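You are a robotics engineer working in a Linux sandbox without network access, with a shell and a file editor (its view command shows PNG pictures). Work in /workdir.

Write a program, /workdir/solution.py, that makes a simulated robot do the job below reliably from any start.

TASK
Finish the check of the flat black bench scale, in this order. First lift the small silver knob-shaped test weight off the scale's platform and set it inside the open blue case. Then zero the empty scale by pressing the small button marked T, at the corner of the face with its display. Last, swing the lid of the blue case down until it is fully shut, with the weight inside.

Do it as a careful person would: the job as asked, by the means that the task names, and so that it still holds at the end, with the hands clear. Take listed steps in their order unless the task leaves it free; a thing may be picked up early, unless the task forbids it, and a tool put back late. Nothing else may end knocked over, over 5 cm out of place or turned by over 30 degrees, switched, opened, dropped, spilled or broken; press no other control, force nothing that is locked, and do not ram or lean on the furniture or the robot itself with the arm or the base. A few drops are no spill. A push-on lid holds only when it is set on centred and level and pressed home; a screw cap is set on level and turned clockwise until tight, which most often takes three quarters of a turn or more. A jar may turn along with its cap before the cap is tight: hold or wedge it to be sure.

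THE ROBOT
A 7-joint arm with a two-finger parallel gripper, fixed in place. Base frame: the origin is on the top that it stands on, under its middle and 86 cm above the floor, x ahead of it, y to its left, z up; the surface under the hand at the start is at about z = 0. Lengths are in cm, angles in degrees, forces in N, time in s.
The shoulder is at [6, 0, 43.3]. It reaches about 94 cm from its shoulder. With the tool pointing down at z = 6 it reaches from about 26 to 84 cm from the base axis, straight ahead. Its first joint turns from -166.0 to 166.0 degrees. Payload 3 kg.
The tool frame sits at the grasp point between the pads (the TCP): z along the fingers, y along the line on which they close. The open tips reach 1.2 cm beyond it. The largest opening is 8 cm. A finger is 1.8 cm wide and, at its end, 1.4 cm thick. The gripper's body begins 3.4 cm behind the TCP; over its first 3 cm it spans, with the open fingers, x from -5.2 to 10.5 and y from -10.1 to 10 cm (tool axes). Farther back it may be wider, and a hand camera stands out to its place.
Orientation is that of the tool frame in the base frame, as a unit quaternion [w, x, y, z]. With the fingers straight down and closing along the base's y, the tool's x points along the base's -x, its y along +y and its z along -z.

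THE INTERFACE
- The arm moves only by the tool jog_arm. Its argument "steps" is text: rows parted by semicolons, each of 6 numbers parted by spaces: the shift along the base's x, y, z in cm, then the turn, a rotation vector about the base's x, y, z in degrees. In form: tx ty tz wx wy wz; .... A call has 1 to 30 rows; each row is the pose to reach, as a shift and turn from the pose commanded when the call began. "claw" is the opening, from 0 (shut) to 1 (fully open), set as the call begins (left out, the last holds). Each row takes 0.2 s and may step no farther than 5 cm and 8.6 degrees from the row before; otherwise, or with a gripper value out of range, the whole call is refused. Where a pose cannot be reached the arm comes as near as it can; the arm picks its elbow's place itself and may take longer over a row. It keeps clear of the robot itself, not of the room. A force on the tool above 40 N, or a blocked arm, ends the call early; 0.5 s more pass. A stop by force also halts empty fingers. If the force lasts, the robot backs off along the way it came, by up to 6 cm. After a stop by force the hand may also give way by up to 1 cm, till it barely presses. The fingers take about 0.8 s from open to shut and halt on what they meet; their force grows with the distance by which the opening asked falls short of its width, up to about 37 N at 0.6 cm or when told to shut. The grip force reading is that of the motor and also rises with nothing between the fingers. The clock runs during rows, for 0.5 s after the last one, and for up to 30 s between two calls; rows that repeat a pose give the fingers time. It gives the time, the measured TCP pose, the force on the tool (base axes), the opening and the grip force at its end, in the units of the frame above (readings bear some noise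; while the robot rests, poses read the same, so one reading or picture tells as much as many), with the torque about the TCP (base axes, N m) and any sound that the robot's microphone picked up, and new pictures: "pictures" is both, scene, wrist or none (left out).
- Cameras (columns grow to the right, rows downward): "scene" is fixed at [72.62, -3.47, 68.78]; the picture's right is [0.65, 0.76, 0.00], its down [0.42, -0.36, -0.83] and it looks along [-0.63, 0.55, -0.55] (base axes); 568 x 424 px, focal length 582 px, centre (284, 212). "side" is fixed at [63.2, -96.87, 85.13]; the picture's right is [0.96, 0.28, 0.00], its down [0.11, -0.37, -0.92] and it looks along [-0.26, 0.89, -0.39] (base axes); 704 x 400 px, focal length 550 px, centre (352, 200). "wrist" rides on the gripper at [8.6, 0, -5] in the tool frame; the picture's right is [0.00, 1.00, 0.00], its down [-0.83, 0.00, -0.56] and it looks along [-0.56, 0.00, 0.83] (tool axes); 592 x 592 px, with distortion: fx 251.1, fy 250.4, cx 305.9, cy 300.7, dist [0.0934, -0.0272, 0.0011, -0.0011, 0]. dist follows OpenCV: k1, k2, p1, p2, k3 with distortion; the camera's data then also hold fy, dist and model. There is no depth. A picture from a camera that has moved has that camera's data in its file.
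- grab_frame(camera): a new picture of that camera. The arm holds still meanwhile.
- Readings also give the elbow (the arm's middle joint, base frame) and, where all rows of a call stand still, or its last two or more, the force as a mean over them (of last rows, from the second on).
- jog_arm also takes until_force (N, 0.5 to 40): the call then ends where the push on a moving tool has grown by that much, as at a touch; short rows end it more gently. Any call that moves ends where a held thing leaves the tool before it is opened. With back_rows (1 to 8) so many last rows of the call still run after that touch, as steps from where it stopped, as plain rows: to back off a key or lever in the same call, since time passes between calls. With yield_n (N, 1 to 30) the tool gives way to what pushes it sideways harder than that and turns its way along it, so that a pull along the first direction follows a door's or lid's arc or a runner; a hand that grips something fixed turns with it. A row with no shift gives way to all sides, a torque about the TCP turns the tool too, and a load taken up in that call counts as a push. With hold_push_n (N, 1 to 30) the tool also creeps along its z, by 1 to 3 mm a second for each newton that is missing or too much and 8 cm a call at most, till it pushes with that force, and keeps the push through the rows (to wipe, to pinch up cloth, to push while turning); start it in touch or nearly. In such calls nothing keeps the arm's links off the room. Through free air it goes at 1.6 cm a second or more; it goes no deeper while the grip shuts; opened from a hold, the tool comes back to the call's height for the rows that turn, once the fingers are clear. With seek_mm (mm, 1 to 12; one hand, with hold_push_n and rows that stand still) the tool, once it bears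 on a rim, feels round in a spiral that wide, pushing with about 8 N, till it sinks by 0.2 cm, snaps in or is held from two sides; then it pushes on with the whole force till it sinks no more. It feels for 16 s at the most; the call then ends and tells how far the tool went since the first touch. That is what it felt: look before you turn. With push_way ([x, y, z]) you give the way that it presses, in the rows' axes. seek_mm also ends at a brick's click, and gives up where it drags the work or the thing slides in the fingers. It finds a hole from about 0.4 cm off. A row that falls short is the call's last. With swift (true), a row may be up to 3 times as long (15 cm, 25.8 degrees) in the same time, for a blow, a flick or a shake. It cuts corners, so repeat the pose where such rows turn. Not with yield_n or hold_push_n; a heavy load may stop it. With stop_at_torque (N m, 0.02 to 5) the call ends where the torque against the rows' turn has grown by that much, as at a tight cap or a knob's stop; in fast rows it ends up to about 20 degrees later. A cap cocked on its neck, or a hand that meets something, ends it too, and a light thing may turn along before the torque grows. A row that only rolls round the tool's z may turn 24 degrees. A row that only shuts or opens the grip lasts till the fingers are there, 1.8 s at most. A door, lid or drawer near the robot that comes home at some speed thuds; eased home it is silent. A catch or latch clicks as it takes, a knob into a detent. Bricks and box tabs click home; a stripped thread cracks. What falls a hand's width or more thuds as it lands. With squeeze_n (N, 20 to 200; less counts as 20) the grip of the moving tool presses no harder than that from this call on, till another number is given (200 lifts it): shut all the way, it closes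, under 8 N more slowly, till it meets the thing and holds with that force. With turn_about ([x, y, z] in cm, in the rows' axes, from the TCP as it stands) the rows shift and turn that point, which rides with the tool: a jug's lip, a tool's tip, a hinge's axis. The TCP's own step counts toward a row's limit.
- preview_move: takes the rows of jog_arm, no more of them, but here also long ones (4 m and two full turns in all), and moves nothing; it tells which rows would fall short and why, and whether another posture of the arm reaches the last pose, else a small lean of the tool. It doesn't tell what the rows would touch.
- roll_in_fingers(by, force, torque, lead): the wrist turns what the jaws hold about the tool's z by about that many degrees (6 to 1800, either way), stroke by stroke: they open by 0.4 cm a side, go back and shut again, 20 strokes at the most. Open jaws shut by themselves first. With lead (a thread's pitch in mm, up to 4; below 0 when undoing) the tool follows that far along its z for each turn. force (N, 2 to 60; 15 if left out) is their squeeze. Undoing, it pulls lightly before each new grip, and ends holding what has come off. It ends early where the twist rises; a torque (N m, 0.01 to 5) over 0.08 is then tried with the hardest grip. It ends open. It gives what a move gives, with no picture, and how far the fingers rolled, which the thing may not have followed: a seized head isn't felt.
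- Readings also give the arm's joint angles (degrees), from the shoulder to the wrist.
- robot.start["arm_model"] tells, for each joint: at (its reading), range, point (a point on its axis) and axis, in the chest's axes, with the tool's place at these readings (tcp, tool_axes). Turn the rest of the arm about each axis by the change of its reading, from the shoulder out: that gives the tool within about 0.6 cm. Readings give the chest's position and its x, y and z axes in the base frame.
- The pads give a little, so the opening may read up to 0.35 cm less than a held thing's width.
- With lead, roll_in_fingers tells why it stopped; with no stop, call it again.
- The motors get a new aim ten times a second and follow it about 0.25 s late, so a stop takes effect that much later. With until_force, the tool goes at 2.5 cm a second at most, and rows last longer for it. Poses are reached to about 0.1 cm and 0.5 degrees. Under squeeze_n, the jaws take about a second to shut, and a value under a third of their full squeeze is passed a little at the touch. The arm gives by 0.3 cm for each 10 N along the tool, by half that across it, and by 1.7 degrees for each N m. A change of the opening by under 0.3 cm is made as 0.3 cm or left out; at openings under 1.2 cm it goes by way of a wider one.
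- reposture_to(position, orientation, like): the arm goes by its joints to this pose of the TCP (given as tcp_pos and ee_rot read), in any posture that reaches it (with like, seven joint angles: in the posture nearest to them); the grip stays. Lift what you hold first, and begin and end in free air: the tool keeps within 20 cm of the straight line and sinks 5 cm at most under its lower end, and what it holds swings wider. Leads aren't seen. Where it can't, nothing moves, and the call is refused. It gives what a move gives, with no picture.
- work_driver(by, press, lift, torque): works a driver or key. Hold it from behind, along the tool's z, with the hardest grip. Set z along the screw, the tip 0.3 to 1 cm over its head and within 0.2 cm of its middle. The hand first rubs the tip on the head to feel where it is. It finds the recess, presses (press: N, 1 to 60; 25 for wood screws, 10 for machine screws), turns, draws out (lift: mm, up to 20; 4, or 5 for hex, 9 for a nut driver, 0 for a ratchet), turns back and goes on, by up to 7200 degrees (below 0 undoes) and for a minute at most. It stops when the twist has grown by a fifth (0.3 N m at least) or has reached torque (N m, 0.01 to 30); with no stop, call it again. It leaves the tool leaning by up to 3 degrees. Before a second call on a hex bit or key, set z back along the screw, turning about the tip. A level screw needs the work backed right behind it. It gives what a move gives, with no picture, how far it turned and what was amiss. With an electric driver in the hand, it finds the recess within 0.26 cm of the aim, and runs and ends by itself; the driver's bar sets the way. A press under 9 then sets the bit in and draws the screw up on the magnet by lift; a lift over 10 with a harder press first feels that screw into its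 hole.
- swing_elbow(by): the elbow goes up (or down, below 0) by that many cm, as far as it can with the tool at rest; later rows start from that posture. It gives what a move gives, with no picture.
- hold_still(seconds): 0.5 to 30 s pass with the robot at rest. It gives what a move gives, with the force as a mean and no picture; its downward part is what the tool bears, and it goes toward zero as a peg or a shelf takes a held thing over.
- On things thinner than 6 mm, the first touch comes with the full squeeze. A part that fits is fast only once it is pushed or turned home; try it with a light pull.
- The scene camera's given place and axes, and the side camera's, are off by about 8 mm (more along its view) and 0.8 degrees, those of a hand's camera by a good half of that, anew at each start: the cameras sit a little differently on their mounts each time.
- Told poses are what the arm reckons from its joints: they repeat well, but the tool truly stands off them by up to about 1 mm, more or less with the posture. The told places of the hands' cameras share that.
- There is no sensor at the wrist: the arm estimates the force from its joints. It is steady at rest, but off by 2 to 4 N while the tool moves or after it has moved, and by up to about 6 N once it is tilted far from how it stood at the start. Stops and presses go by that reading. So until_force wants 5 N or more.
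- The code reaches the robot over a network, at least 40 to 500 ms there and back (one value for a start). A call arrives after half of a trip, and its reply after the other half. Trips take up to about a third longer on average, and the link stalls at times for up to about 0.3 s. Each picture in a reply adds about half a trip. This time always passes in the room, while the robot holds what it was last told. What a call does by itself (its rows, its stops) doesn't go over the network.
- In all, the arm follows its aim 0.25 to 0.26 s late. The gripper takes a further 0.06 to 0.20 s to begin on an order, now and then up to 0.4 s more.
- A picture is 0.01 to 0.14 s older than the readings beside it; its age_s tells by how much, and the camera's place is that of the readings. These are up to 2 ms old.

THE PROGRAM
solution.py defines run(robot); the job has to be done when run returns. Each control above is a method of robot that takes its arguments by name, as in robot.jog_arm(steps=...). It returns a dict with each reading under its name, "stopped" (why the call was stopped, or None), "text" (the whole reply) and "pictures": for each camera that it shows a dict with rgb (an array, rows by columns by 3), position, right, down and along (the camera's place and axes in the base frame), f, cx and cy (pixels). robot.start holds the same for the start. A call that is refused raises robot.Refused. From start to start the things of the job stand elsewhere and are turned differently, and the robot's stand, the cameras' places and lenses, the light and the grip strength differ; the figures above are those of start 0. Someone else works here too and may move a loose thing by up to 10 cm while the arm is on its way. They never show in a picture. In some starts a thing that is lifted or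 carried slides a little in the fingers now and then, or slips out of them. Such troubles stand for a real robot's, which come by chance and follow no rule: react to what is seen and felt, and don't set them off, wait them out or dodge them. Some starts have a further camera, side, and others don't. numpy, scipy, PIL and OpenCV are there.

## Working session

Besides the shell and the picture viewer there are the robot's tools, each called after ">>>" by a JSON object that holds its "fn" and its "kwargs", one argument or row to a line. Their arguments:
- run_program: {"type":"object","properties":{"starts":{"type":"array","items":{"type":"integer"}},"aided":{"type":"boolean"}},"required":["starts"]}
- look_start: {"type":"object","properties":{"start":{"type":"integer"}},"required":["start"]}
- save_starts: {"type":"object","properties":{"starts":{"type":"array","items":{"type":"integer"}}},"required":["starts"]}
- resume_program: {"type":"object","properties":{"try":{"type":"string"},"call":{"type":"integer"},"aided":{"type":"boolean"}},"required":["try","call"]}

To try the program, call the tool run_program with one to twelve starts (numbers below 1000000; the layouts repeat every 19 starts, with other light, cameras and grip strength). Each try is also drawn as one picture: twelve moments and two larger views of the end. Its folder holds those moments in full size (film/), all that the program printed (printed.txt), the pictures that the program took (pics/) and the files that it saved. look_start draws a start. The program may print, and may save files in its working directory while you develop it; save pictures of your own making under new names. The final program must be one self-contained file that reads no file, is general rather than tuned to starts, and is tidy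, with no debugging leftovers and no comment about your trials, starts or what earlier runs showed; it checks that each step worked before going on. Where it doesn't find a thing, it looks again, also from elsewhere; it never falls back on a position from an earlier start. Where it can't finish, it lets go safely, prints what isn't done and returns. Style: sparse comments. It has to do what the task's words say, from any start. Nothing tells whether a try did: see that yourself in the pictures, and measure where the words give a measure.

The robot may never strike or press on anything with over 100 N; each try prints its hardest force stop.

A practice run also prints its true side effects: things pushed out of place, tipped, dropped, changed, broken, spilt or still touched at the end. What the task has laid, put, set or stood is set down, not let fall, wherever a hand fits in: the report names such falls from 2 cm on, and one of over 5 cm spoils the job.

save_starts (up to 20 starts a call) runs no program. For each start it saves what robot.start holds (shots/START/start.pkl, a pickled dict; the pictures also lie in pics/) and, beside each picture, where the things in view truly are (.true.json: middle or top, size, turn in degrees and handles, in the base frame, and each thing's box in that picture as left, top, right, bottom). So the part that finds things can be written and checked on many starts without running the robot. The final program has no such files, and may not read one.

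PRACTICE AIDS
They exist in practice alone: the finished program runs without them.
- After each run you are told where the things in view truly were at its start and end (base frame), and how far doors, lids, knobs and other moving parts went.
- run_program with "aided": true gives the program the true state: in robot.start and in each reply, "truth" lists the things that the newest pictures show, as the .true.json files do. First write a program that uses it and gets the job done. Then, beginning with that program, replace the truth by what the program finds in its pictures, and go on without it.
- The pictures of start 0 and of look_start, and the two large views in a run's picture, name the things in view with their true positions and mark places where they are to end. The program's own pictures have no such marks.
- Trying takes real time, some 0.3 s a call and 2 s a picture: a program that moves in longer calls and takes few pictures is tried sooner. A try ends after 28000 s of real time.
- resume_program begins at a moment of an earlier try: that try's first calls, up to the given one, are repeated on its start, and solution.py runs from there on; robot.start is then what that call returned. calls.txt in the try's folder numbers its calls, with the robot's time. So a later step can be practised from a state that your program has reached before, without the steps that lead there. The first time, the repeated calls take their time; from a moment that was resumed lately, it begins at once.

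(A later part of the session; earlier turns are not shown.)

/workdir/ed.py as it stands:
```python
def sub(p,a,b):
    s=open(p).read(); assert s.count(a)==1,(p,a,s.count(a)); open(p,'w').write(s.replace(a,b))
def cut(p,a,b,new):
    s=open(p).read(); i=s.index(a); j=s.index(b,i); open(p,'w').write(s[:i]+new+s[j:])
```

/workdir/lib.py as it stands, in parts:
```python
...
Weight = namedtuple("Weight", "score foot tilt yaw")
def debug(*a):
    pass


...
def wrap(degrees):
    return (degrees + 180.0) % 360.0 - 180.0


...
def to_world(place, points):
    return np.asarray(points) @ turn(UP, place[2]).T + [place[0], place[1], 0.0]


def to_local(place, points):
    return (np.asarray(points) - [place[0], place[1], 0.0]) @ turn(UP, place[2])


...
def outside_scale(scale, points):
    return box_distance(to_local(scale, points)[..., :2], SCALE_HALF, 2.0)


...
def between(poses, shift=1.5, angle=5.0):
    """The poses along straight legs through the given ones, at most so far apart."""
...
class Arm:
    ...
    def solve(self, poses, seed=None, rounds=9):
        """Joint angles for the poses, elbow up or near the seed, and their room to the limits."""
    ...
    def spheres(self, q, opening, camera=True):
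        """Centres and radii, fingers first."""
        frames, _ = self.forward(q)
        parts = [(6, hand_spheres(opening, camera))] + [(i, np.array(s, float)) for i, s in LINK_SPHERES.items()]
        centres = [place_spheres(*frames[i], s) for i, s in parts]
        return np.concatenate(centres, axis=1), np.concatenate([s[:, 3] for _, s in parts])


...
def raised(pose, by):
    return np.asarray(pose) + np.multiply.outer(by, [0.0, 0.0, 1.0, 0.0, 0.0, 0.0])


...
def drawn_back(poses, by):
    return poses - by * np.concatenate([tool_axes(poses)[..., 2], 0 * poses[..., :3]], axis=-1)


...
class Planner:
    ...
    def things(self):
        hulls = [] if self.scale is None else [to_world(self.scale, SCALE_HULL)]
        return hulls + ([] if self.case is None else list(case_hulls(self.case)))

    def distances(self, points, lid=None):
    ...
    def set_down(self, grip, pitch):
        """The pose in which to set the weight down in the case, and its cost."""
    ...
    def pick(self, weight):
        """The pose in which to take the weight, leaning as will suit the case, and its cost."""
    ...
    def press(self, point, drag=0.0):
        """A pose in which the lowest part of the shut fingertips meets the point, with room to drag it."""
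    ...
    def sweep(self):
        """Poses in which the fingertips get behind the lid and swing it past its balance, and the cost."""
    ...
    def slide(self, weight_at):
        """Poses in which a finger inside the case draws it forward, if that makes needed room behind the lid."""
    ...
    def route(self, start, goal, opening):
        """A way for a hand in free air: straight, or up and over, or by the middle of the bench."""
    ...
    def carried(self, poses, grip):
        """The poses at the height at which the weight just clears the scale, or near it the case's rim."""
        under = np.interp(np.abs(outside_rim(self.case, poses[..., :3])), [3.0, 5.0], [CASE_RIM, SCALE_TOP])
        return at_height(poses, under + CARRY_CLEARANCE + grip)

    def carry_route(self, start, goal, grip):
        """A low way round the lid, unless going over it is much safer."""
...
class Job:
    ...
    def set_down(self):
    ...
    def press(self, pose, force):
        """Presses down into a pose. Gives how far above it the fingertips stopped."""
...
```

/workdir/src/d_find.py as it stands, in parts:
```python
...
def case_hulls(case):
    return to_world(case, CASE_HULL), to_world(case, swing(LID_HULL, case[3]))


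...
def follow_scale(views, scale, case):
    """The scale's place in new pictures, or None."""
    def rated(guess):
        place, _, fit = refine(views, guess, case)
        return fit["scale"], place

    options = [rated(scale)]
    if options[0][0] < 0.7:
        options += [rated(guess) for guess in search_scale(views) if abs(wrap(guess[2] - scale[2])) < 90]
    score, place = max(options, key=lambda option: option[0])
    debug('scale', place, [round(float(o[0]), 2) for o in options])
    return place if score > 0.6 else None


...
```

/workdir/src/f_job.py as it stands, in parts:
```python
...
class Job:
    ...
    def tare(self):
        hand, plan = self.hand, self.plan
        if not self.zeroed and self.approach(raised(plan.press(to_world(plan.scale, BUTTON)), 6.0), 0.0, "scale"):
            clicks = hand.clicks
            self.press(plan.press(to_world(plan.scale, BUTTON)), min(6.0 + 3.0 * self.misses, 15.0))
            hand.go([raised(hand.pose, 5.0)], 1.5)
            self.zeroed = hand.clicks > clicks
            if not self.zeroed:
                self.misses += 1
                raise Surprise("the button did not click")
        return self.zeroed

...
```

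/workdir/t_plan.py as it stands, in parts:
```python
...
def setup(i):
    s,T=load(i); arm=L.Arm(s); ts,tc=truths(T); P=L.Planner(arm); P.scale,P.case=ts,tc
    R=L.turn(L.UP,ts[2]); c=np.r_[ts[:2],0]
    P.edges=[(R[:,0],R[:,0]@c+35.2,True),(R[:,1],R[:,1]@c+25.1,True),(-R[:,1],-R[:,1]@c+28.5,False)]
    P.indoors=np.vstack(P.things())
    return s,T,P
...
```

>>> {"fn": "run_program", "kwargs": {
  "starts": [77,80,81,83,84,85,86,87,88,89,92,93],
  "aided": true
}}

```text
start 77: the program ran to its end; ended at 136 s after 55 calls; force stops 0; side effects: none; picture: runs/018_start77/film.png
truly, at the start (base frame, cm): cabinet knob middle [9.6, 37.3, 3.2], turned 162.0 degrees; lunch box top [31.0, 52.9, 0.4], turned -48.0 degrees; tint scale tare button middle [28.9, 34.5, 1.9], slid to -0.0 (shut 0.0, open 0.2); lunch box lid middle [39.3, 60.4, 11.0], turned to 105.0 degrees (shut 0.0, open 105.0); electrical tape roll middle [31.8, 24.8, 1.0], turned -135.0 degrees; tint scale middle [19.0, 36.7, 0.9], turned 45.0 degrees; lunch box middle [31.0, 52.9, 2.2], turned -48.0 degrees
truly, at the end (base frame, cm): cabinet knob middle [30.9, 52.2, 1.8], turned 106.0 degrees; lunch box top [30.9, 52.5, 0.4], turned -48.0 degrees; tint scale tare button middle [28.9, 34.5, 1.9], slid to -0.0 (shut 0.0, open 0.2); lunch box lid middle [30.7, 52.3, 6.7], turned to -0.0 degrees (shut 0.0, open 105.0); tint scale middle [19.0, 36.7, 0.9], turned 45.0 degrees; lunch box middle [30.9, 52.5, 2.2], turned -48.0 degrees; electrical tape roll middle [31.8, 24.8, 1.0], turned -135.0 degrees
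truly, parts that move: tint scale tare button slides from 0 (shut) to 2 (open) mm: -0 at the start, -0 to 1.2 on the way, -0 at the end; lunch box lid turns from 0 (shut) to 105 (open) degrees: 105 at the start, -0 to 105 on the way, -0 at the end
mode noside

start 80: the program ran to its end; ended at 124 s after 49 calls; force stops 0; side effects: none; picture: runs/018_start80/film.png
truly, at the start (base frame, cm): cabinet knob middle [20.4, 44.9, 3.2], turned 10.0 degrees; lunch box top [28.4, 62.9, 0.4], turned -107.0 degrees; tint scale tare button middle [25.4, 38.0, 1.9], slid to -0.0 (shut 0.0, open 0.2); lunch box lid middle [39.1, 59.7, 11.0], turned to 105.0 degrees (shut 0.0, open 105.0); tint scale middle [15.4, 40.2, 0.9], turned 45.0 degrees
truly, at the end (base frame, cm): cabinet knob middle [28.2, 62.9, 1.8], turned -54.0 degrees; tint scale tare button middle [25.4, 38.0, 1.9], slid to -0.0 (shut 0.0, open 0.2); lunch box lid middle [28.2, 63.1, 6.7], turned to -0.0 degrees (shut 0.0, open 105.0); tint scale middle [15.4, 40.2, 0.9], turned 45.0 degrees; lunch box middle [28.4, 63.0, 2.2], turned -107.0 degrees; electrical tape roll middle [28.3, 28.3, 1.0], turned -135.0 degrees
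truly, parts that move: tint scale tare button slides from 0 (shut) to 2 (open) mm: -0 at the start, -0 to 1.6 on the way, -0 at the end; lunch box lid turns from 0 (shut) to 105 (open) degrees: 105 at the start, -0 to 105 on the way, -0 at the end
mode noside

start 81: the program ran to its end; ended at 154 s after 52 calls; force stops 0; side effects: none; picture: runs/018_start81/film.png
truly, at the start (base frame, cm): cabinet knob middle [23.3, 33.5, 3.2], turned 131.0 degrees; lunch box top [35.7, 53.1, 0.4], turned 176.0 degrees; tint scale tare button middle [28.9, 34.5, 1.9], slid to -0.0 (shut 0.0, open 0.2); lunch box lid middle [34.8, 42.0, 11.0], turned to 105.0 degrees (shut 0.0, open 105.0); tint scale middle [19.0, 36.7, 0.9], turned 45.0 degrees
truly, at the end (base frame, cm): cabinet knob middle [35.9, 53.3, 1.8], turned -59.0 degrees; tint scale tare button middle [28.9, 34.5, 1.9], slid to -0.0 (shut 0.0, open 0.2); lunch box lid middle [35.7, 53.4, 6.7], turned to -0.0 degrees (shut 0.0, open 105.0); tint scale middle [19.0, 36.7, 0.9], turned 45.0 degrees; lunch box middle [35.7, 53.2, 2.2], turned 175.0 degrees; electrical tape roll middle [31.8, 24.8, 1.0], turned -135.0 degrees
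truly, parts that move: tint scale tare button slides from 0 (shut) to 2 (open) mm: -0 at the start, -0 to 1.6 on the way, -0 at the end; lunch box lid turns from 0 (shut) to 105 (open) degrees: 105 at the start, -0 to 105 on the way, -0 at the end
mode noside

start 83: the program ran to its end; ended at 133 s after 55 calls; force stops 0; side effects: none; picture: runs/018_start83/film.png
truly, at the start (base frame, cm): cabinet knob middle [28.0, 20.7, 3.2], turned 35.0 degrees; lunch box top [57.7, 23.1, 0.4], turned -97.0 degrees; tint scale tare button middle [39.8, 3.9, 1.9], slid to -0.0 (shut 0.0, open 0.2); lunch box lid middle [68.8, 21.7, 11.0], turned to 105.0 degrees (shut 0.0, open 105.0); tint scale middle [34.3, 12.5, 0.9], turned 0.0 degrees
truly, at the end (base frame, cm): cabinet knob middle [57.3, 23.2, 1.8], turned -5.0 degrees; lunch box top [57.5, 23.1, 0.4], turned -98.0 degrees; tint scale tare button middle [39.8, 3.9, 1.9], slid to -0.0 (shut 0.0, open 0.2); lunch box lid middle [57.2, 23.1, 6.7], turned to -0.0 degrees (shut 0.0, open 105.0); tint scale middle [34.3, 12.5, 0.9], turned 0.0 degrees; lunch box middle [57.5, 23.1, 2.2], turned -98.0 degrees; electrical tape roll middle [35.0, -5.0, 1.0], turned 180.0 degrees
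truly, parts that move: tint scale tare button slides from 0 (shut) to 2 (open) mm: -0 at the start, -0 to 1.6 on the way, -0 at the end; lunch box lid turns from 0 (shut) to 105 (open) degrees: 105 at the start, -0 to 105 on the way, -0 at the end
mode noside

start 84: the program ran to its end; ended at 108 s after 47 calls; force stops 0; side effects: none; picture: runs/018_start84/film.png
truly, at the start (base frame, cm): cabinet knob middle [25.8, 35.1, 3.2], turned 149.0 degrees; lunch box top [34.2, 54.7, 0.4], turned 6.0 degrees; tint scale tare button middle [28.9, 34.5, 1.9], slid to -0.0 (shut 0.0, open 0.2); lunch box lid middle [33.0, 65.9, 11.0], turned to 105.0 degrees (shut 0.0, open 105.0); electrical tape roll middle [31.8, 24.8, 1.0], turned -135.0 degrees; tint scale middle [19.0, 36.7, 0.9], turned 45.0 degrees; lunch box middle [34.2, 54.7, 2.2], turned 6.0 degrees
truly, at the end (base frame, cm): cabinet knob middle [34.2, 54.6, 1.8], turned -154.0 degrees; lunch box top [34.2, 54.8, 0.4], turned 6.0 degrees; tint scale tare button middle [28.9, 34.5, 1.9], slid to -0.0 (shut 0.0, open 0.2); lunch box lid middle [34.3, 54.5, 6.7], turned to -0.0 degrees (shut 0.0, open 105.0); tint scale middle [19.0, 36.7, 0.9], turned 45.0 degrees; lunch box middle [34.2, 54.8, 2.2], turned 6.0 degrees; electrical tape roll middle [31.8, 24.8, 1.0], turned -135.0 degrees
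truly, parts that move: tint scale tare button slides from 0 (shut) to 2 (open) mm: -0 at the start, -0 to 1.5 on the way, -0 at the end; lunch box lid turns from 0 (shut) to 105 (open) degrees: 105 at the start, -0 to 105 on the way, -0 at the end
mode noside

start 85: the program ran to its end; ended at 126 s after 55 calls; force stops 0; side effects: none; picture: runs/018_start85/film.png
truly, at the start (base frame, cm): cabinet knob middle [8.6, 37.3, 3.2], turned -66.0 degrees; lunch box top [43.7, 48.4, 0.4], turned -40.0 degrees; tint scale tare button middle [25.4, 38.0, 1.9], slid to -0.0 (shut 0.0, open 0.2); lunch box lid middle [50.8, 57.0, 11.0], turned to 105.0 degrees (shut 0.0, open 105.0); electrical tape roll middle [28.3, 28.3, 1.0], turned -135.0 degrees; tint scale middle [15.4, 40.2, 0.9], turned 45.0 degrees; lunch box middle [43.7, 48.4, 2.2], turned -40.0 degrees
truly, at the end (base frame, cm): cabinet knob middle [43.3, 48.2, 1.8], turned -64.0 degrees; tint scale tare button middle [25.4, 38.0, 1.9], slid to -0.0 (shut 0.0, open 0.2); lunch box lid middle [43.1, 47.8, 6.7], turned to -0.0 degrees (shut 0.0, open 105.0); tint scale middle [15.4, 40.2, 0.9], turned 45.0 degrees; electrical tape roll middle [28.3, 28.3, 1.0], turned -135.0 degrees; lunch box middle [43.3, 48.0, 2.2], turned -39.0 degrees
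truly, parts that move: tint scale tare button slides from 0 (shut) to 2 (open) mm: -0 at the start, -0 to 1.6 on the way, -0 at the end; lunch box lid turns from 0 (shut) to 105 (open) degrees: 105 at the start, -0 to 105 on the way, -0 at the end
mode noside

start 86: the program ran to its end; ended at 108 s after 47 calls; force stops 0; side effects: none; picture: runs/018_start86/film.png
truly, at the start (base frame, cm): cabinet knob middle [16.8, 44.6, 3.2], turned -9.0 degrees; lunch box top [37.5, 47.4, 0.4], turned -66.0 degrees; tint scale tare button middle [28.9, 34.5, 1.9], slid to -0.0 (shut 0.0, open 0.2); lunch box lid middle [47.8, 51.9, 11.0], turned to 105.0 degrees (shut 0.0, open 105.0); tint scale middle [19.0, 36.6, 0.9], turned 45.0 degrees; lunch box middle [37.5, 47.4, 2.2], turned -66.0 degrees; electrical tape roll middle [31.8, 24.7, 1.0], turned -135.0 degrees
truly, at the end (base frame, cm): cabinet knob middle [37.4, 47.3, 1.8], turned -31.0 degrees; lunch box top [37.5, 47.5, 0.4], turned -67.0 degrees; tint scale tare button middle [28.9, 34.5, 1.9], slid to -0.0 (shut 0.0, open 0.2); lunch box lid middle [37.2, 47.4, 6.7], turned to -0.0 degrees (shut 0.0, open 105.0); tint scale middle [19.0, 36.6, 0.9], turned 45.0 degrees; lunch box middle [37.5, 47.5, 2.2], turned -67.0 degrees; electrical tape roll middle [31.8, 24.7, 1.0], turned -135.0 degrees
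truly, parts that move: tint scale tare button slides from 0 (shut) to 2 (open) mm: -0 at the start, -0 to 1.6 on the way, -0 at the end; lunch box lid turns from 0 (shut) to 105 (open) degrees: 105 at the start, -0 to 105 on the way, -0 at the end
mode noside

start 87: the program ran to its end; ended at 143 s after 53 calls; force stops 0; side effects: none; picture: runs/018_start87/film.png
truly, at the start (base frame, cm): cabinet knob middle [11.4, 40.0, 3.2], turned -28.0 degrees; lunch box top [46.0, 43.2, 0.4], turned 146.0 degrees; tint scale tare button middle [25.4, 38.0, 1.9], slid to -0.0 (shut 0.0, open 0.2); lunch box lid middle [39.7, 34.0, 11.0], turned to 105.0 degrees (shut 0.0, open 105.0); tint scale middle [15.4, 40.2, 0.9], turned 45.0 degrees; electrical tape roll middle [28.3, 28.3, 1.0], turned -135.0 degrees; lunch box middle [46.0, 43.2, 2.2], turned 146.0 degrees
truly, at the end (base frame, cm): cabinet knob middle [46.1, 43.1, 1.8], turned 92.0 degrees; lunch box top [46.0, 43.2, 0.4], turned 146.0 degrees; tint scale tare button middle [25.4, 38.0, 1.9], slid to -0.0 (shut 0.0, open 0.2); lunch box lid middle [46.2, 43.4, 6.7], turned to -0.0 degrees (shut 0.0, open 105.0); tint scale middle [15.4, 40.2, 0.9], turned 45.0 degrees; electrical tape roll middle [28.3, 28.3, 1.0], turned -135.0 degrees; lunch box middle [46.0, 43.2, 2.2], turned 146.0 degrees
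truly, parts that move: tint scale tare button slides from 0 (shut) to 2 (open) mm: -0 at the start, -0 to 1.7 on the way, -0 at the end; lunch box lid turns from 0 (shut) to 105 (open) degrees: 105 at the start, -0 to 105 on the way, -0 at the end
mode noside

start 88: the program ran to its end; ended at 121 s after 48 calls; force stops 0; side effects: none; picture: runs/018_start88/film.png
truly, at the start (base frame, cm): cabinet knob middle [20.9, 39.1, 3.2], turned -146.0 degrees; lunch box top [26.7, 61.8, 0.4], turned -108.0 degrees; tint scale tare button middle [25.4, 38.0, 1.9], slid to -0.0 (shut 0.0, open 0.2); lunch box lid middle [37.3, 58.3, 11.0], turned to 105.0 degrees (shut 0.0, open 105.0); electrical tape roll middle [28.3, 28.3, 1.0], turned -135.0 degrees; tint scale middle [15.4, 40.2, 0.9], turned 45.0 degrees; lunch box middle [26.7, 61.8, 2.2], turned -108.0 degrees
truly, at the end (base frame, cm): cabinet knob middle [26.6, 61.7, 1.8], turned 160.0 degrees; tint scale tare button middle [25.4, 38.0, 1.9], slid to -0.0 (shut 0.0, open 0.2); lunch box lid middle [26.5, 61.9, 6.7], turned to -0.0 degrees (shut 0.0, open 105.0); tint scale middle [15.4, 40.2, 0.9], turned 45.0 degrees; lunch box middle [26.7, 61.8, 2.2], turned -108.0 degrees; electrical tape roll middle [28.3, 28.3, 1.0], turned -135.0 degrees
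truly, parts that move: tint scale tare button slides from 0 (shut) to 2 (open) mm: -0 at the start, -0 to 1.6 on the way, -0 at the end; lunch box lid turns from 0 (shut) to 105 (open) degrees: 105 at the start, -0 to 105 on the way, -0 at the end
mode noside

start 89: the program ran to its end; ended at 130 s after 55 calls; force stops 0; side effects: none; picture: runs/018_start89/film.png
truly, at the start (base frame, cm): cabinet knob middle [10.2, 41.1, 3.2], turned 88.0 degrees; lunch box top [24.4, 60.5, 0.4], turned -51.0 degrees; tint scale tare button middle [25.4, 30.9, 1.9], slid to -0.0 (shut 0.0, open 0.2); lunch box lid middle [33.1, 67.5, 11.0], turned to 105.0 degrees (shut 0.0, open 105.0); electrical tape roll middle [28.3, 21.2, 1.0], turned -135.0 degrees
truly, at the end (base frame, cm): cabinet knob middle [23.9, 60.1, 1.8], turned 61.0 degrees; lunch box top [23.8, 60.3, 0.4], turned -51.0 degrees; tint scale tare button middle [25.4, 30.9, 1.9], slid to -0.0 (shut 0.0, open 0.2); lunch box lid middle [23.6, 60.1, 6.7], turned to -0.0 degrees (shut 0.0, open 105.0); tint scale middle [15.4, 33.1, 0.9], turned 45.0 degrees; lunch box middle [23.8, 60.3, 2.2], turned -51.0 degrees; electrical tape roll middle [28.3, 21.2, 1.0], turned -135.0 degrees
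truly, parts that move: tint scale tare button slides from 0 (shut) to 2 (open) mm: -0 at the start, -0 to 1.5 on the way, -0 at the end; lunch box lid turns from 0 (shut) to 105 (open) degrees: 105 at the start, -0 to 105 on the way, -0 at the end
mode noside

start 92: the program ran to its end; ended at 132 s after 52 calls; force stops 0; side effects: none; picture: runs/018_start92/film.png
truly, at the start (base frame, cm): cabinet knob middle [21.7, 42.1, 3.2], turned -53.0 degrees; lunch box top [45.3, 47.0, 0.4], turned 136.0 degrees; tint scale tare button middle [28.9, 34.5, 1.9], slid to -0.0 (shut 0.0, open 0.2); lunch box lid middle [37.6, 39.0, 11.0], turned to 105.0 degrees (shut 0.0, open 105.0); tint scale middle [19.0, 36.7, 0.9], turned 45.0 degrees; electrical tape roll middle [31.8, 24.8, 1.0], turned -135.0 degrees; lunch box middle [45.3, 47.0, 2.2], turned 136.0 degrees
truly, at the end (base frame, cm): cabinet knob middle [46.3, 47.9, 1.8], turned -72.0 degrees; lunch box top [45.4, 47.1, 0.4], turned 136.0 degrees; tint scale tare button middle [28.9, 34.5, 1.9], slid to -0.0 (shut 0.0, open 0.2); lunch box lid middle [45.5, 47.3, 6.7], turned to -0.0 degrees (shut 0.0, open 105.0); tint scale middle [19.0, 36.7, 0.9], turned 45.0 degrees; electrical tape roll middle [31.8, 24.8, 1.0], turned -135.0 degrees; lunch box middle [45.4, 47.1, 2.2], turned 136.0 degrees
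truly, parts that move: tint scale tare button slides from 0 (shut) to 2 (open) mm: -0 at the start, -0 to 1.6 on the way, -0 at the end; lunch box lid turns from 0 (shut) to 105 (open) degrees: 105 at the start, -0 to 105 on the way, -0 at the end
mode noside

start 93: the program ran to its end; ended at 129 s after 50 calls; force stops 0; side effects: none; picture: runs/018_start93/film.png
truly, at the start (base frame, cm): cabinet knob middle [20.9, 29.9, 3.2], turned 172.0 degrees; lunch box top [47.9, 42.5, 0.4], turned 23.0 degrees; tint scale tare button middle [28.9, 34.5, 1.9], slid to -0.0 (shut 0.0, open 0.2); lunch box lid middle [43.5, 52.8, 11.0], turned to 105.0 degrees (shut 0.0, open 105.0); electrical tape roll middle [31.8, 24.8, 1.0], turned -135.0 degrees; lunch box middle [47.9, 42.5, 2.2], turned 23.0 degrees
truly, at the end (base frame, cm): cabinet knob middle [47.9, 42.5, 1.8], turned -141.0 degrees; tint scale tare button middle [28.9, 34.5, 1.9], slid to -0.0 (shut 0.0, open 0.2); lunch box lid middle [48.0, 42.3, 6.7], turned to -0.0 degrees (shut 0.0, open 105.0); tint scale middle [19.0, 36.7, 0.9], turned 45.0 degrees; electrical tape roll middle [31.8, 24.8, 1.0], turned -135.0 degrees; lunch box middle [47.9, 42.5, 2.2], turned 23.0 degrees
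truly, parts that move: tint scale tare button slides from 0 (shut) to 2 (open) mm: -0 at the start, -0 to 1.6 on the way, -0 at the end; lunch box lid turns from 0 (shut) to 105 (open) degrees: 105 at the start, -0 to 105 on the way, -0 at the end
mode noside
```

```bash
cd /workdir && python3 rep.py runs/018_* | cut -c1-330 | grep -v knob
```

```text
== runs/018_start77
HOOK mode noside | id {0.94, 'display': 0.88, 0.83} | id {0.95, 'display': 0.96, 0.9} | width 1.31 | set down 1.31 0.03 | pressed -0.14 1 | slide [  0.     0.04   5 | pressed -0.01 2 | cpu 21.93 t 135.50
   case 0.52 scale 0.82 weight 0.9/0.2 0.71/0.23 0.53/0.16 0.57/0.19
   lunch box moved 2.9 0.4
== runs/018_start80
HOOK mode noside | id {0.89, 'display': 0.89, 0.93} | id {0.94, 'display': 0.96, 0.88} | width 1.16 | set down 1.16 0.02 | pressed -0.17 1 | pressed -0.03 2 | cpu 22.47 t 123.80
   case 0.52 scale 0.82 weight 0.82/0.2 0.56/0.16 0.6/0.27 0.58/0.24
== runs/018_start81
HOOK mode noside | id {0.94, 'display': 0.87, 0.91} | id {0.92, 'display': 0.96, 0.95} | width 1.15 | set down 1.15 0.02 | pressed -0.10 1 | pressed -0.03 2 | cpu 23.78 t 153.30
   case 0.49 scale 0.78 weight 0.91/0.25 0.7/0.24 0.6/0.22 0.59/0.22
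   lunch box moved 0.0
== runs/018_start83
HOOK mode noside | id {0.84, 'display': 0.74, 0.9} | id {0.95, 'display': 0.96, 0.87} | width 1.18 | set down 1.15 0.01 | pressed -0.16 1 | slide [  0.     0.04 165 | pressed -0.02 2 | cpu 20.59 t 132.30
   case 0.62 scale 0.89 weight 0.79/0.24 0.65/0.19 0.53/0.24 0.6/0.24
   lunch box moved 2.7 2.8 0.2
== runs/018_start84
HOOK mode noside | id {0.95, 'display': 0.89, 0.84} | id {0.93, 'display': 0.91, 0.88} | width 1.29 | set down 1.29 0.05 | pressed -0.12 1 | pressed 0.06 2 | cpu 21.42 t 108.30
   case 0.61 scale 0.87 weight 0.88/0.24 0.7/0.38 0.56/0.2 0.57/0.23
   lunch box moved 0.1
== runs/018_start85
HOOK mode noside | id {0.96, 'display': 0.89, 0.95} | id {0.94, 'display': 0.96, 0.9} | width 1.29 | set down 1.29 -0.06 | pressed -0.23 1 | slide [0.   0.05 0.16 0. | pressed -0.05 2 | cpu 21.73 t 126.20
   case 0.69 scale 0.89 weight 0.67/0.24 0.58/0.25 0.47/0.23 0.46/0.22
   lunch box moved 2.8 2.9
== runs/018_start86
HOOK mode noside | id {0.91, 'display': 0.89, 0.89} | id {0.95, 'display': 0.96, 0.86} | width 1.31 | set down 1.29 0.00 | pressed -0.17 1 | pressed 0.01 2 | cpu 21.66 t 108.30
   case 0.54 scale 0.87 weight 0.93/0.25 0.68/0.21 0.64/0.21 0.52/0.24
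   lunch box moved 0.1
== runs/018_start87
HOOK mode noside | id {0.8, 'display': 0.83, 0.93} | id {0.91, 'display': 0.96, 0.95} | width 1.16 | set down 1.16 -0.00 | pressed -0.09 1 | pressed -0.01 2 | cpu 24.17 t 142.90
   case 0.4 scale 0.72 weight 0.89/0.25 0.65/0.17 0.64/0.25 0.69/0.15
== runs/018_start88
HOOK mode noside | id {0.96, 'display': 0.89, 0.9} | id {0.93, 'display': 0.96, 0.89} | width 1.28 | set down 1.28 -0.01 | pressed -0.20 1 | pressed -0.04 2 | cpu 21.07 t 120.20
   case 0.67 scale 0.85 weight 0.95/0.19 0.55/0.3 0.64/0.16 0.62/0.15
== runs/018_start89
HOOK mode noside | id {0.92, 'display': 0.87, 0.9} | id {0.9, 'display': 0.96, 0.9} | width 1.17 | set down 1.17 0.02 | pressed -0.18 1 | slide [  0.     0.04 201 | pressed -0.02 2 | cpu 22.59 t 129.70
   case 0.63 scale 0.85 weight 0.7/0.22 0.51/0.18 0.59/0.27 0.59/0.24
   lunch box moved 2.8 3.1 0.6
== runs/018_start92
HOOK mode noside | id {0.96, 'display': 0.89, 0.87} | id {0.96, 'display': 0.93, 0.88} | width 1.30 | set down 1.30 0.07 | pressed -0.13 1 | pressed 0.07 2 | cpu 21.92 t 132.40
   case 0.5 scale 0.88 weight 0.86/0.22 0.68/0.21 0.62/0.24 0.63/0.24
   lunch box moved 0.1
== runs/018_start93
HOOK mode noside | id {0.89, 'display': 0.81, 0.87} | id {0.94, 'display': 0.95, 0.86} | width 1.30 | set down 1.30 0.12 | pressed -0.13 1 | pressed 0.04 2 | cpu 21.27 t 128.40
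   case 0.56 scale 0.78 weight 0.77/0.22 0.57/0.18 0.53/0.23 0.55/0.21
```

View /workdir/runs/018_start85/film.png

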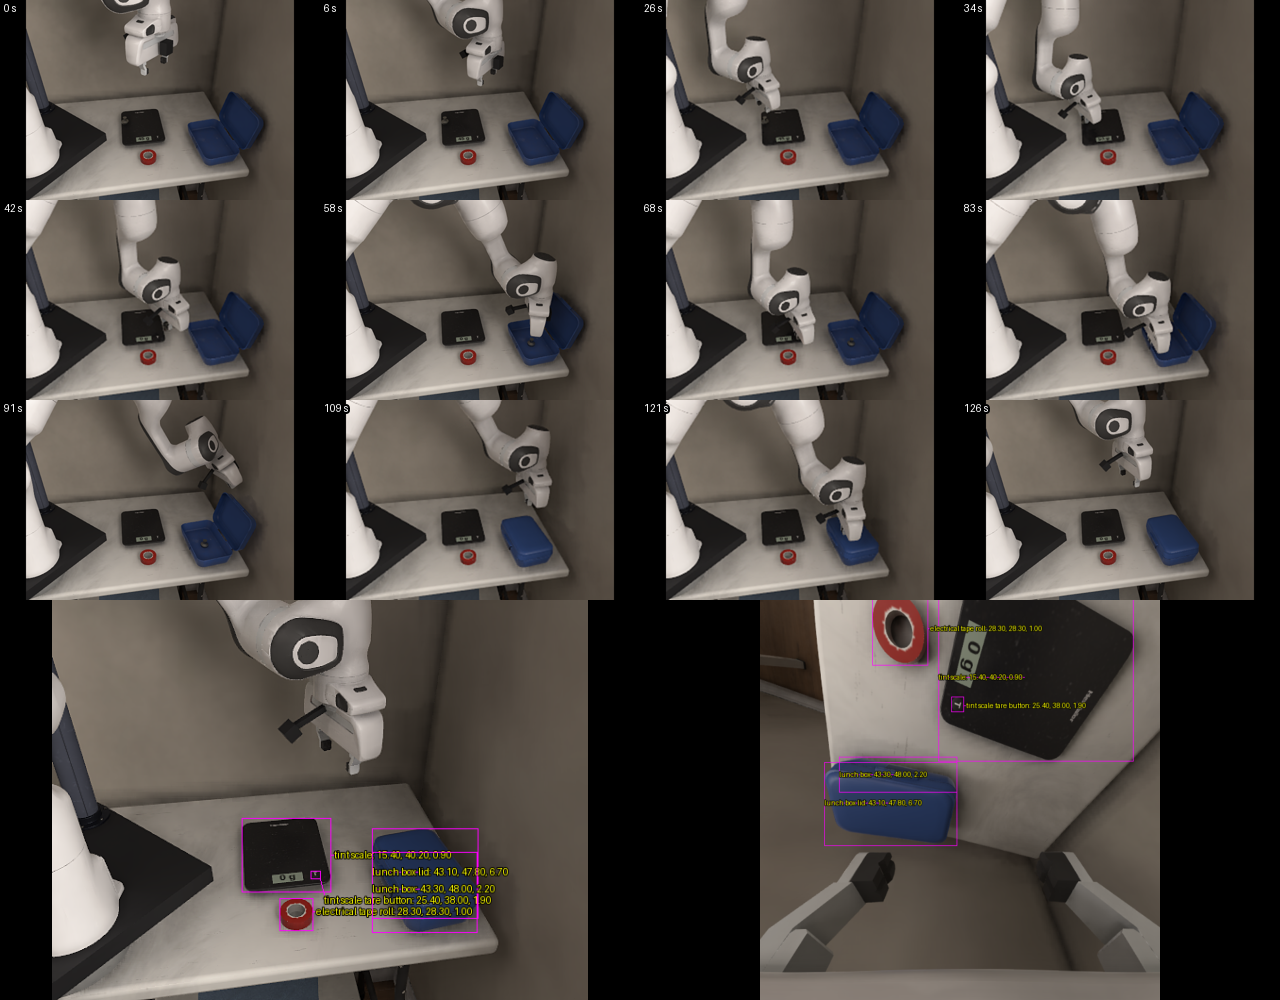

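```bash
cd /workdir && grep -h "^case\|^scale" runs/018_start87/debug.txt | cut -c1-90; grep -B3 -A1 "^pressed" runs/018_start77/debug.txt | cut -c1-200 | head -6; ls runs/018_start77/pics | tail -4; cat tile.py | head -20
```

```text
case [ 46.1   43.07 145.72 105.16] [0.8, 0.39]
scale [15.43 40.21 44.87] [0.92]
case [ 46.11  43.07 145.72 105.16] [0.8, 0.39]
scale [15.31 40.34 44.65] [0.79]
case [ 45.86  42.64 145.33 105.16] [0.4, 0.33, 0.4, 0.27]
scale [15.25 40.29 45.06] [0.92]
case [ 46.1   43.07 145.8  105.16] [0.47, 0.19, 0.44, 0.22]
scale [15.26 40.28 45.05] [0.9]
case [ 46.11  43.05 145.23 105.16] [0.82, 0.19]
scale [15.42 40.34 44.37] [0.82]
case [ 46.18  43.06 145.66 105.16] [0.62, 0.15]
scale [15.32 40.36 44.72] [0.78]
case [ 46.16  43.15 145.37 105.16] [0.55, 0.09, 0.56, 0.04]
scale [15.51 40.34 44.32] [0.72]
case [ 45.67  43.12 145.09   0.  ] [0.09, 0.55, 0.1, 0.55]
scale [15.28 40.49 44.27] [0.75]
case [ 45.79  43.28 144.56   0.  ] [0.18, 0.46, 0.13, 0.46]
scale [15.31 40.35 44.63] [0.8]
case [ 46.17  42.88 145.81   0.  ] [0.32, 0.67]
scale [15.28 40.27 44.9 ] [0.88]
  #26 jog_arm 67.00 2 claw=0.0 [28.86, 34.76, 6.28] 0.00 F [0.7, -0.1, -1.0] [ 56  33   0 146  -8   1   3] 
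  #27 jog_arm 68.70 5 until_force=8.0 [28.94, 34.67, 4.35] 0.00 F [-2.0, 0.2, -1.2] [ 55  37   0 145  -8  -2   3] 
  #28 jog_arm 71.20 9 until_force=6.0 [28.88, 34.69, 3.16] 0.00 F [-0.1, -1.0, 1.0] [ 55  39   0 144  -8  -3   3] stopped in row 9: the force on the tool changed by as much as was asked; the commanded
pressed -0.14 1
  #29 jog_arm 72.80 4 [28.87, 34.69, 8.13] 0.00 F [0.4, -0.2, -0.7] [ 54  29   1 148  -8   3   3] 
--
065_scene.json
065_scene.png
065_wrist.json
065_wrist.png
import sys, cv2, numpy as np
out=sys.argv[1]; n=int(sys.argv[2]); W=int(sys.argv[3]); ims=[]
for f in sys.argv[4:]:
    im=cv2.imread(f); sc=W/im.shape[1]; im=cv2.resize(im,(W,int(im.shape[0]*sc)),interpolation=cv2.INTER_AREA if sc<1 else cv2.INTER_CUBIC)
    cv2.putText(im,f[-32:],(3,14),0,0.42,(0,255,255),1); ims.append(im)
H=max(i.shape[0] for i in ims); ims=[np.pad(i,((0,H-i.shape[0]),(0,0),(0,0))) for i in ims]
while len(ims)%n: ims.append(ims[0]*0)
cv2.imwrite(out,np.vstack([np.hstack(ims[k:k+n]) for k in range(0,len(ims),n)]))
```

```bash
cd /workdir && python3 - <<'EOF'
from ed import *
sub('src/d_find.py','''    score, place = max(options, key=lambda option: option[0])
    debug('case\'''','''    score, place = max(options, key=lambda option: option[0] * (1.0 if option[1][3] == case[3] else 0.7))
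    debug('case\'''')
sub('src/f_job.py','min(6.0 + 3.0 * self.misses, 15.0)','min(8.0 + 3.0 * self.misses, 15.0)')
EOF
./build.sh; export OMP_NUM_THREADS=1 OPENBLAS_NUM_THREADS=1; python3 - <<'EOF'
from t_plan import *
for i in range(19):
    s,T,P=setup(i); c=L.to_local(P.scale,np.r_[P.case[:2],0])[:2]; w=L.to_local(P.scale,np.array(T['cabinet knob']['centre']))[:2]
    b,l=[L.to_local(P.scale,h) for h in L.case_hulls(P.case)]
    print(i,P.scale.round(1),'case',c.round(1),'%4.0f'%L.wrap(P.case[2]-P.scale[2]),'w',w.round(1),'base max',b.max(0)[:2].round(1),'min',b.min(0)[:2].round(1),'lid max',l.max(0)[:2].round(1),'gap %.1f'%L.outside_scale(P.scale,np.vstack(L.case_hulls(P.case))).min(), np.round(s['tcp_pos']))
EOF
```

```text
0 [15.4 40.2 45. ] case [25.5  0.1]   52 w [-1.5  9.3] base max [36.4 11.5] min [ 14.7 -11.4] lid max [25.9 15.6] gap 1.1 [ 1. 41. 33.]
1 [19.  36.7 45. ] case [20.   2.9]  -93 w [-6.2  7. ] base max [27.2 13.6] min [12.7 -7.7] lid max [33.6 13. ] gap 4.2 [-7. 33. 42.]
2 [15.4 33.1 45. ] case [27.5 -6.6]    2 w [ 1.9 -4.3] base max [38.1  0.5] min [ 16.9 -13.7] lid max [37.7  6.9] gap 8.3 [18. 40. 40.]
3 [15.4 40.2 45. ] case [26.3 -5.2]   70 w [ 4.8 -4.7] base max [35.6  6.3] min [ 16.9 -16.7] lid max [22.8  8.6] gap 2.4 [35. 24. 41.]
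4 [15.4 40.2 45. ] case [25.2  6.9] -152 w [ 6.9 -0.2] base max [36.8 17. ] min [13.7 -3.2] lid max [40.  5.] gap 5.2 [ 9. 50. 35.]
5 [19.  36.7 45. ] case [23.4 -0.2]  130 w [ 0.8 -5.3] base max [34.4 11.2] min [ 12.4 -11.6] lid max [24.3  2.7] gap -1.0 [25. 34. 41.]
6 [15.4 40.2 45. ] case [26.1 -7.8]   90 w [-3.3 -1.9] base max [33.   2.6] min [ 19.2 -18.3] lid max [19.   2.5] gap 4.3 [18. 36. 34.]
7 [34.3 12.5  0. ] case [23.4 10.6]  -97 w [-6.3  8.2] base max [31.3 21.5] min [15.5 -0.3] lid max [37.6 19.9] gap 7.0 [19. 28. 35.]
8 [19.  36.7 45. ] case [23.5  2. ]  -39 w [ 3.7 -5.9] base max [34.9 12.9] min [12.  -8.9] lid max [39.  17.9] gap 3.5 [-6. 33. 38.]
9 [15.4 40.2 45. ] case [ 25.8 -14.2]  -85 w [-6.9  2.8] base max [33.4 -3.4] min [ 18.2 -25. ] lid max [39.8 -2.9] gap 9.7 [ 6. 42. 36.]
10 [19.  36.7 45. ] case [20.8 -5.5] -112 w [4.  7.2] base max [30.2  6. ] min [ 11.3 -17. ] lid max [36.2  1.4] gap 3.1 [45. 17. 38.]
11 [15.4 40.2 45. ] case [ 23.8 -19.5]  101 w [-3.   2.7] base max [32.1 -8.4] min [ 15.5 -30.6] lid max [ 18.4 -10.7] gap 2.4 [27. 45. 41.]
12 [15.4 40.2 45. ] case [23.3  7.3] -153 w [ 3.1 -4.7] base max [34.8 17.3] min [11.7 -2.7] lid max [37.9  5.2] gap 3.2 [-2. 41. 33.]
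13 [15.4 33.1 45. ] case [25.7 13. ]  -96 w [2.1 9.3] base max [33.4 23.9] min [18.1  2.2] lid max [39.8 22.6] gap 9.6 [42. 35. 32.]
14 [15.4 40.2 45. ] case [27.2  3.9]   71 w [ 4.5 -3.5] base max [36.4 15.4] min [18.  -7.5] lid max [23.4 17.6] gap 3.4 [42. 24. 35.]
15 [15.4 40.2 45. ] case [26.1 -8.5]  -19 w [ 1.2 -4.6] base max [37.5  0.7] min [ 14.6 -17.7] lid max [39.7  6.8] gap 6.2 [47. 17. 35.]
16 [19.  36.7 45. ] case [ 25.9 -11.3]   91 w [5.7 1.9] base max [32.9 -0.8] min [ 18.8 -21.9] lid max [18.9 -1. ] gap 3.9 [13. 43. 41.]
17 [19.  36.6 45. ] case [ 24.6 -16.3]  -22 w [-3.4 -6.1] base max [36.1 -6.7] min [ 13.1 -25.8] lid max [38.7 -0.8] gap 8.1 [44. 26. 35.]
18 [15.4 33.1 45. ] case [25.9 13.1]  107 w [ 3.9 -0.4] base max [34.9 24.5] min [16.9  1.7] lid max [21.7 20.9] gap 6.7 [-6. 33. 42.]
```

```bash
cd /workdir && cat > t_rand.py <<'EOF'
from t_plan import *
def m(P,poses,op,lid=None,touching=True):
    q,room=P.arm.solve(np.atleast_2d(poses)); c,r=P.arm.spheres(q,op); f=12 if touching else 0; gap=(P.distances(c[:,f:],lid)-r[f:]).min(); l=L.to_local(P.scale,c)
    return np.array([gap,min((40.7-l[...,0]-r).min(),(27.3-l[...,1]-r).min()),room.min()])
def layout(seed):
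    rng=np.random.default_rng(seed); s,T,P=setup(int(rng.choice([0,1,2,7])))
    while True:
        u,v,yaw=rng.uniform(19.5,28),rng.uniform(-20,14),rng.uniform(-180,180)
        P.case=np.r_[L.to_world(P.scale,[u,v,0])[:2],P.scale[2]+yaw,105.]
        b,l=[L.to_local(P.scale,h) for h in L.case_hulls(P.case)]
        w=np.r_[rng.uniform(-7,7),rng.uniform(-6.2,9.5),1.8]
        if L.outside_scale(P.scale,L.case_hulls(P.case)[0]).min()>2.5 and max(b[:,0].max()+1.8,l[:,0].max())<40.2 and max(b[:,1].max(),l[:,1].max())<26.8 and L.outside_scale(P.scale,L.case_hulls(P.case)[1]).min()>-1.5: break
    P.indoors=np.vstack(P.things())
    return P,L.Weight(1,L.to_world(P.scale,w),0,0),np.round([u,v,yaw,*w[:2]],1)
if __name__=='__main__':
  for seed in range(int(sys.argv[1]),int(sys.argv[2])):
    P,w,desc=layout(seed); g=L.STEM_GRIP; M={}; C={}
    home=P.home(); home[3]-=60
    pick,C['pick']=P.pick(w); place,_=P.set_down(g,pick[5])
    M['r0']=m(P,L.between(P.route(home,L.raised(pick,6.5),5)),5,touching=False)
    M['pick']=m(P,L.between([L.raised(pick,6.5),pick]),5); M['place']=m(P,L.between([L.raised(place,6.5),place]),5)
    way=P.carry_route(P.carried(pick,g),place,g); M['carry']=m(P,L.between(way),1.5); z=max(x[2] for x in way)
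    pr=P.press(L.to_world(P.scale,L.BUTTON)); M['r1']=m(P,L.between(P.route(L.raised(place,6.5),L.raised(pr,6),0)),0,touching=False); M['press']=m(P,L.between([L.raised(pr,6),pr]),0)
    sl=P.slide(place); at=L.raised(place,6.5); c0=P.case.copy()
    if sl is not None:
        M['slide']=m(P,L.between([L.raised(sl[0],5),sl[0],sl[1]]),0); P.case=sl[2]; at=L.raised(sl[1],6)
    S,C['sweep']=P.sweep(); M['r2']=m(P,L.between(P.route(at,L.drawn_back(S[0],5),0)),0,touching=False)
    M['hook']=m(P,L.between([L.drawn_back(S[0],5),S[0]]),0); M['sweep']=np.min([m(P,S[i],0,a) for i,a in enumerate(np.linspace(105,52,10))],0)
    P.case=np.r_[P.case[:3],0]; back=np.r_[c0[:2]-P.case[:2],0,0,0,0]; pl=P.press(L.to_world(P.case,L.LID_FRONT),back)
    M['r3']=m(P,L.between(P.route(L.raised(S[-1],4),L.raised(pl,4),0)),0,touching=False); M['lid']=m(P,L.between([L.raised(pl,4),pl,pl+back,L.raised(pl+back,5)]),0)
    bad={k:v.round(1).tolist() for k,v in M.items() if v[0]<0.8 or v[1]<0.8 or v[2]<3}
    print(seed,desc,'slide' if sl is not None else '',S[0,4:].round(),{k:round(float(v)) for k,v in C.items()},'z%.0f'%z,'BAD %s'%bad if bad or max(C.values())>15 or z>9 else '',flush=True)
EOF
export OMP_NUM_THREADS=1 OPENBLAS_NUM_THREADS=1; (timeout 550 python3 t_rand.py 0 130 > v/r1.txt 2>&1 &); timeout 550 python3 t_rand.py 200 330 > v/r2.txt 2>&1; sleep 10; cat v/r1.txt v/r2.txt | wc -l; cat v/r1.txt v/r2.txt | grep -c slide;  grep -h "BAD\|Error" v/r1.txt v/r2.txt | cut -c1-220
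```

```text
260
36
3 [ 23.6 -14.6  84.4  -5.4  -0.1]  [ 0. -0.] {'pick': 8, 'sweep': 0} z8 BAD {'r1': [0.3, 6.9, 4.0], 'press': [0.5, 19.7, 9.7]}
9 [21.9  0.5 99.9  3.   8.2]  [ 0. -0.] {'pick': 10, 'sweep': 0} z24 BAD {'r0': [0.8, 9.0, 7.2], 'pick': [0.7, 9.0, 6.8], 'carry': [0.7, 7.6, 7.0], 'r1': [0.4, 7.6, 15.3], 'press': [0.7, 24.5, 9.8]}
19 [23.2 -6.1 40.8  3.   3.5]  [ 0. -0.] {'pick': 4, 'sweep': 0} z8 BAD {'carry': [0.6, 8.0, 8.6]}
22 [ 21.2 -17.   55.1  -0.6   9.3]  [ 0. -0.] {'pick': 3, 'sweep': 0} z8 BAD {'r1': [-0.6, 8.7, 3.3], 'press': [-0.4, 21.7, 7.9]}
23 [ 21.2 -12.6  78.   -0.4   0.3]  [ 0. -0.] {'pick': 4, 'sweep': 0} z8 BAD {'r1': [-1.3, 7.2, 16.2], 'press': [-1.0, 21.2, 11.4]}
26 [ 21.5 -17.7  76.6   4.4   2.4]  [ 0. -0.] {'pick': 3, 'sweep': 0} z8 BAD {'r1': [-0.4, 9.7, 5.0], 'press': [-0.2, 18.7, 11.9]}
29 [ 23.8  -2.3 -84.5  -5.2  -5.9] slide [ 14. -31.] {'pick': 120, 'sweep': 5} z8 BAD {}
30 [ 23.1 -16.9  33.3   4.    7.4]  [ 0. -0.] {'pick': 3, 'sweep': 0} z8 BAD {'r1': [0.3, 8.4, 12.4], 'press': [0.3, 26.1, 6.1]}
41 [ 26.  -15.7 117.7   4.9  -0.7]  [ 0. -0.] {'pick': 4, 'sweep': 1} z8 BAD {'carry': [0.7, 5.4, 27.0]}
44 [ 23.   11.9 153.6   3.   -5.9]  [  6. -10.] {'pick': 4, 'sweep': 1} z8 BAD {'carry': [0.4, 1.1, 10.2]}
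45 [ 24.    6.  112.2   0.1   6. ]  [ 0. -0.] {'pick': 4, 'sweep': 0} z24 BAD {}
48 [24.6 -2.5 70.   2.1  7.4]  [ 0. -0.] {'pick': 3, 'sweep': 0} z8 BAD {'r1': [0.8, 6.9, 12.1], 'press': [0.8, 26.7, 7.5]}
54 [ 23.9 -17.3  27.9  -5.8   0.9]  [ 0. -0.] {'pick': 3, 'sweep': 0} z8 BAD {'r1': [0.7, 7.3, 10.8]}
58 [ 22.1 -15.3   9.6   6.    2.2]  [ 0. -0.] {'pick': 3, 'sweep': 0} z8 BAD {'r1': [-0.9, 8.7, 10.3]}
68 [26.7  2.9 45.4  6.7  4.7]  [ 0. -0.] {'pick': 8, 'sweep': 0} z8 BAD {'r0': [0.6, 14.7, 25.6], 'pick': [0.6, 14.8, 26.1]}
80 [ 19.7 -18.8  34.1   1.2  -2.7]  [ 0. -0.] {'pick': 4, 'sweep': 0} z24 BAD {'r1': [-1.8, 10.2, 4.0], 'press': [-1.6, 19.7, 9.7]}
92 [ 19.8 -19.9  49.3  -6.4  -3.8]  [ 0. -0.] {'pick': 4, 'sweep': 0} z8 BAD {'r1': [0.6, 10.8, 16.0]}
104 [25.7 -6.  52.2  4.5 -5.2]  [ 0. -0.] {'pick': 6, 'sweep': 0} z8 BAD {'r1': [1.0, 5.5, -9.1]}
107 [23.6 -2.9 84.5 -0.1 -5. ]  [ 0. -0.] {'pick': 4, 'sweep': 0} z8 BAD {'r1': [0.1, 6.3, 13.1], 'press': [0.4, 26.3, 6.8]}
113 [ 20.8 -15.1  39.8  -0.6   9.5]  [ 0. -0.] {'pick': 3, 'sweep': 0} z8 BAD {'r1': [-2.1, 9.5, 11.3], 'press': [-1.8, 23.4, 4.9]}
114 [ 23.2  -2.5 141.3  -5.5  -3.7]  [ 0. -0.] {'pick': 4, 'sweep': 1} z8 BAD {'r1': [-0.5, 7.2, 16.2], 'press': [-0.1, 21.2, 11.4]}
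120 [ 20.  -11.5  55.4   1.1   2.6]  [ 0. -0.] {'pick': 4, 'sweep': 0} z8 BAD {'r1': [-1.6, 9.9, 16.8], 'press': [-2.0, 11.0, 14.9]}
211 [ 22.7 -12.9  51.4  -2.5   9.4]  [ 0. -0.] {'pick': 3, 'sweep': 0} z8 BAD {'r1': [-1.1, 7.6, 13.9], 'press': [-0.8, 24.0, 7.7]}
212 [ 22.   -3.6 103.1  -4.6  -4. ]  [ 0. -0.] {'pick': 3, 'sweep': 0} z8 BAD {'r1': [-0.3, 7.6, 12.4], 'press': [0.0, 26.1, 6.1]}
213 [ 22.5  -9.9 138.1   5.9   0.4]  [  6. -10.] {'pick': 4, 'sweep': 1} z8 BAD {'r1': [0.1, 7.5, 5.9], 'press': [0.1, 24.0, 7.6]}
218 [24.6  7.2 49.4 -4.8 -2.1]  [ 0. -0.] {'pick': 6, 'sweep': 0} z8 BAD {'carry': [0.6, 5.9, 12.4]}
220 [ 24.5  13.2 125.9  -4.8  -1.3]  [ 0. -0.] {'pick': 8, 'sweep': 0} z24 BAD {'carry': [2.6, 2.4, 2.9]}
224 [ 27.3 -10.6   4.6  -5.5  -4.7]  [ 0. -0.] {'pick': 120, 'sweep': 0} z8 BAD {}
238 [25.  -8.2 72.  -0.9  0.2]  [ 0. -0.] {'pick': 4, 'sweep': 0} z8 BAD {'r1': [0.9, 5.6, -9.1]}
241 [ 24.7   0.6 105.4   5.7   6.1]  [ 0. -0.] {'pick': 18, 'sweep': 0} z24 BAD {'r0': [0.2, 12.0, 25.8], 'pick': [0.2, 12.0, 25.5], 'carry': [0.1, 5.8, 25.7]}
242 [22.6  1.7 73.5  4.6 -0.1]  [ 0. -0.] {'pick': 59, 'sweep': 0} z8 BAD {'r0': [-0.9, 16.5, 10.0], 'pick': [-0.9, 17.5, 14.0], 'carry': [0.2, 5.9, 9.1]}
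244 [23.3 -8.5 55.7 -3.5 -5.7]  [ 0. -0.] {'pick': 10, 'sweep': 0} z8 BAD {'r1': [-1.4, 6.7, 3.4], 'press': [-0.9, 11.4, 5.9]}
256 [ 25.9  -4.3 155.6   2.8  -5.7]  [-0. -0.] {'pick': 3, 'sweep': 1} z8 BAD {'carry': [0.8, 4.7, 11.9]}
263 [ 20.5 -17.4  32.5  -2.5  -3.7]  [ 0. -0.] {'pick': 6, 'sweep': 0} z8 BAD {'r1': [-2.2, 9.6, 3.3], 'press': [-1.9, 21.7, 7.9]}
269 [ 23.3 -11.8 137.8  -5.3   7.3]  [-0. -0.] {'pick': 4, 'sweep': 1} z8 BAD {'press': [0.6, 21.6, 7.9]}
274 [ 20.5 -15.2  70.2  -4.6   9.2]  [ 0. -0.] {'pick': 3, 'sweep': 0} z8 BAD {'r1': [-1.2, 8.3, -9.1], 'press': [-0.9, 15.1, 6.0]}
276 [25.8 -7.8 68.5 -2.   7.7]  [ 0. -0.] {'pick': 4, 'sweep': 0} z8 BAD {'r1': [1.1, 6.2, -9.1]}
278 [ 25.8  12.5 145.9   4.3  -1.8]  [ 0. -0.] {'pick': 3, 'sweep': 1} z24 BAD {}
286 [ 22.8 -11.2  93.   -5.    3.3]  [ 0. -0.] {'pick': 3, 'sweep': 0} z8 BAD {'r1': [-0.4, 6.7, 11.3], 'press': [-0.1, 23.4, 4.9]}
292 [ 25.5   4.9 124.4  -3.4  -2.2]  [ 0. -0.] {'pick': 6, 'sweep': 0} z8 BAD {'carry': [1.2, 0.8, 12.6]}
304 [27.1 -7.  45.5 -4.   6.2]  [ 0. -0.] {'pick': 4, 'sweep': 0} z24 BAD {}
323 [26.6 13.1 87.5 -5.3  4.9]  [ 0. -0.] {'pick': 7, 'sweep': 0} z8 BAD {'carry': [1.3, 3.1, 2.2]}
```

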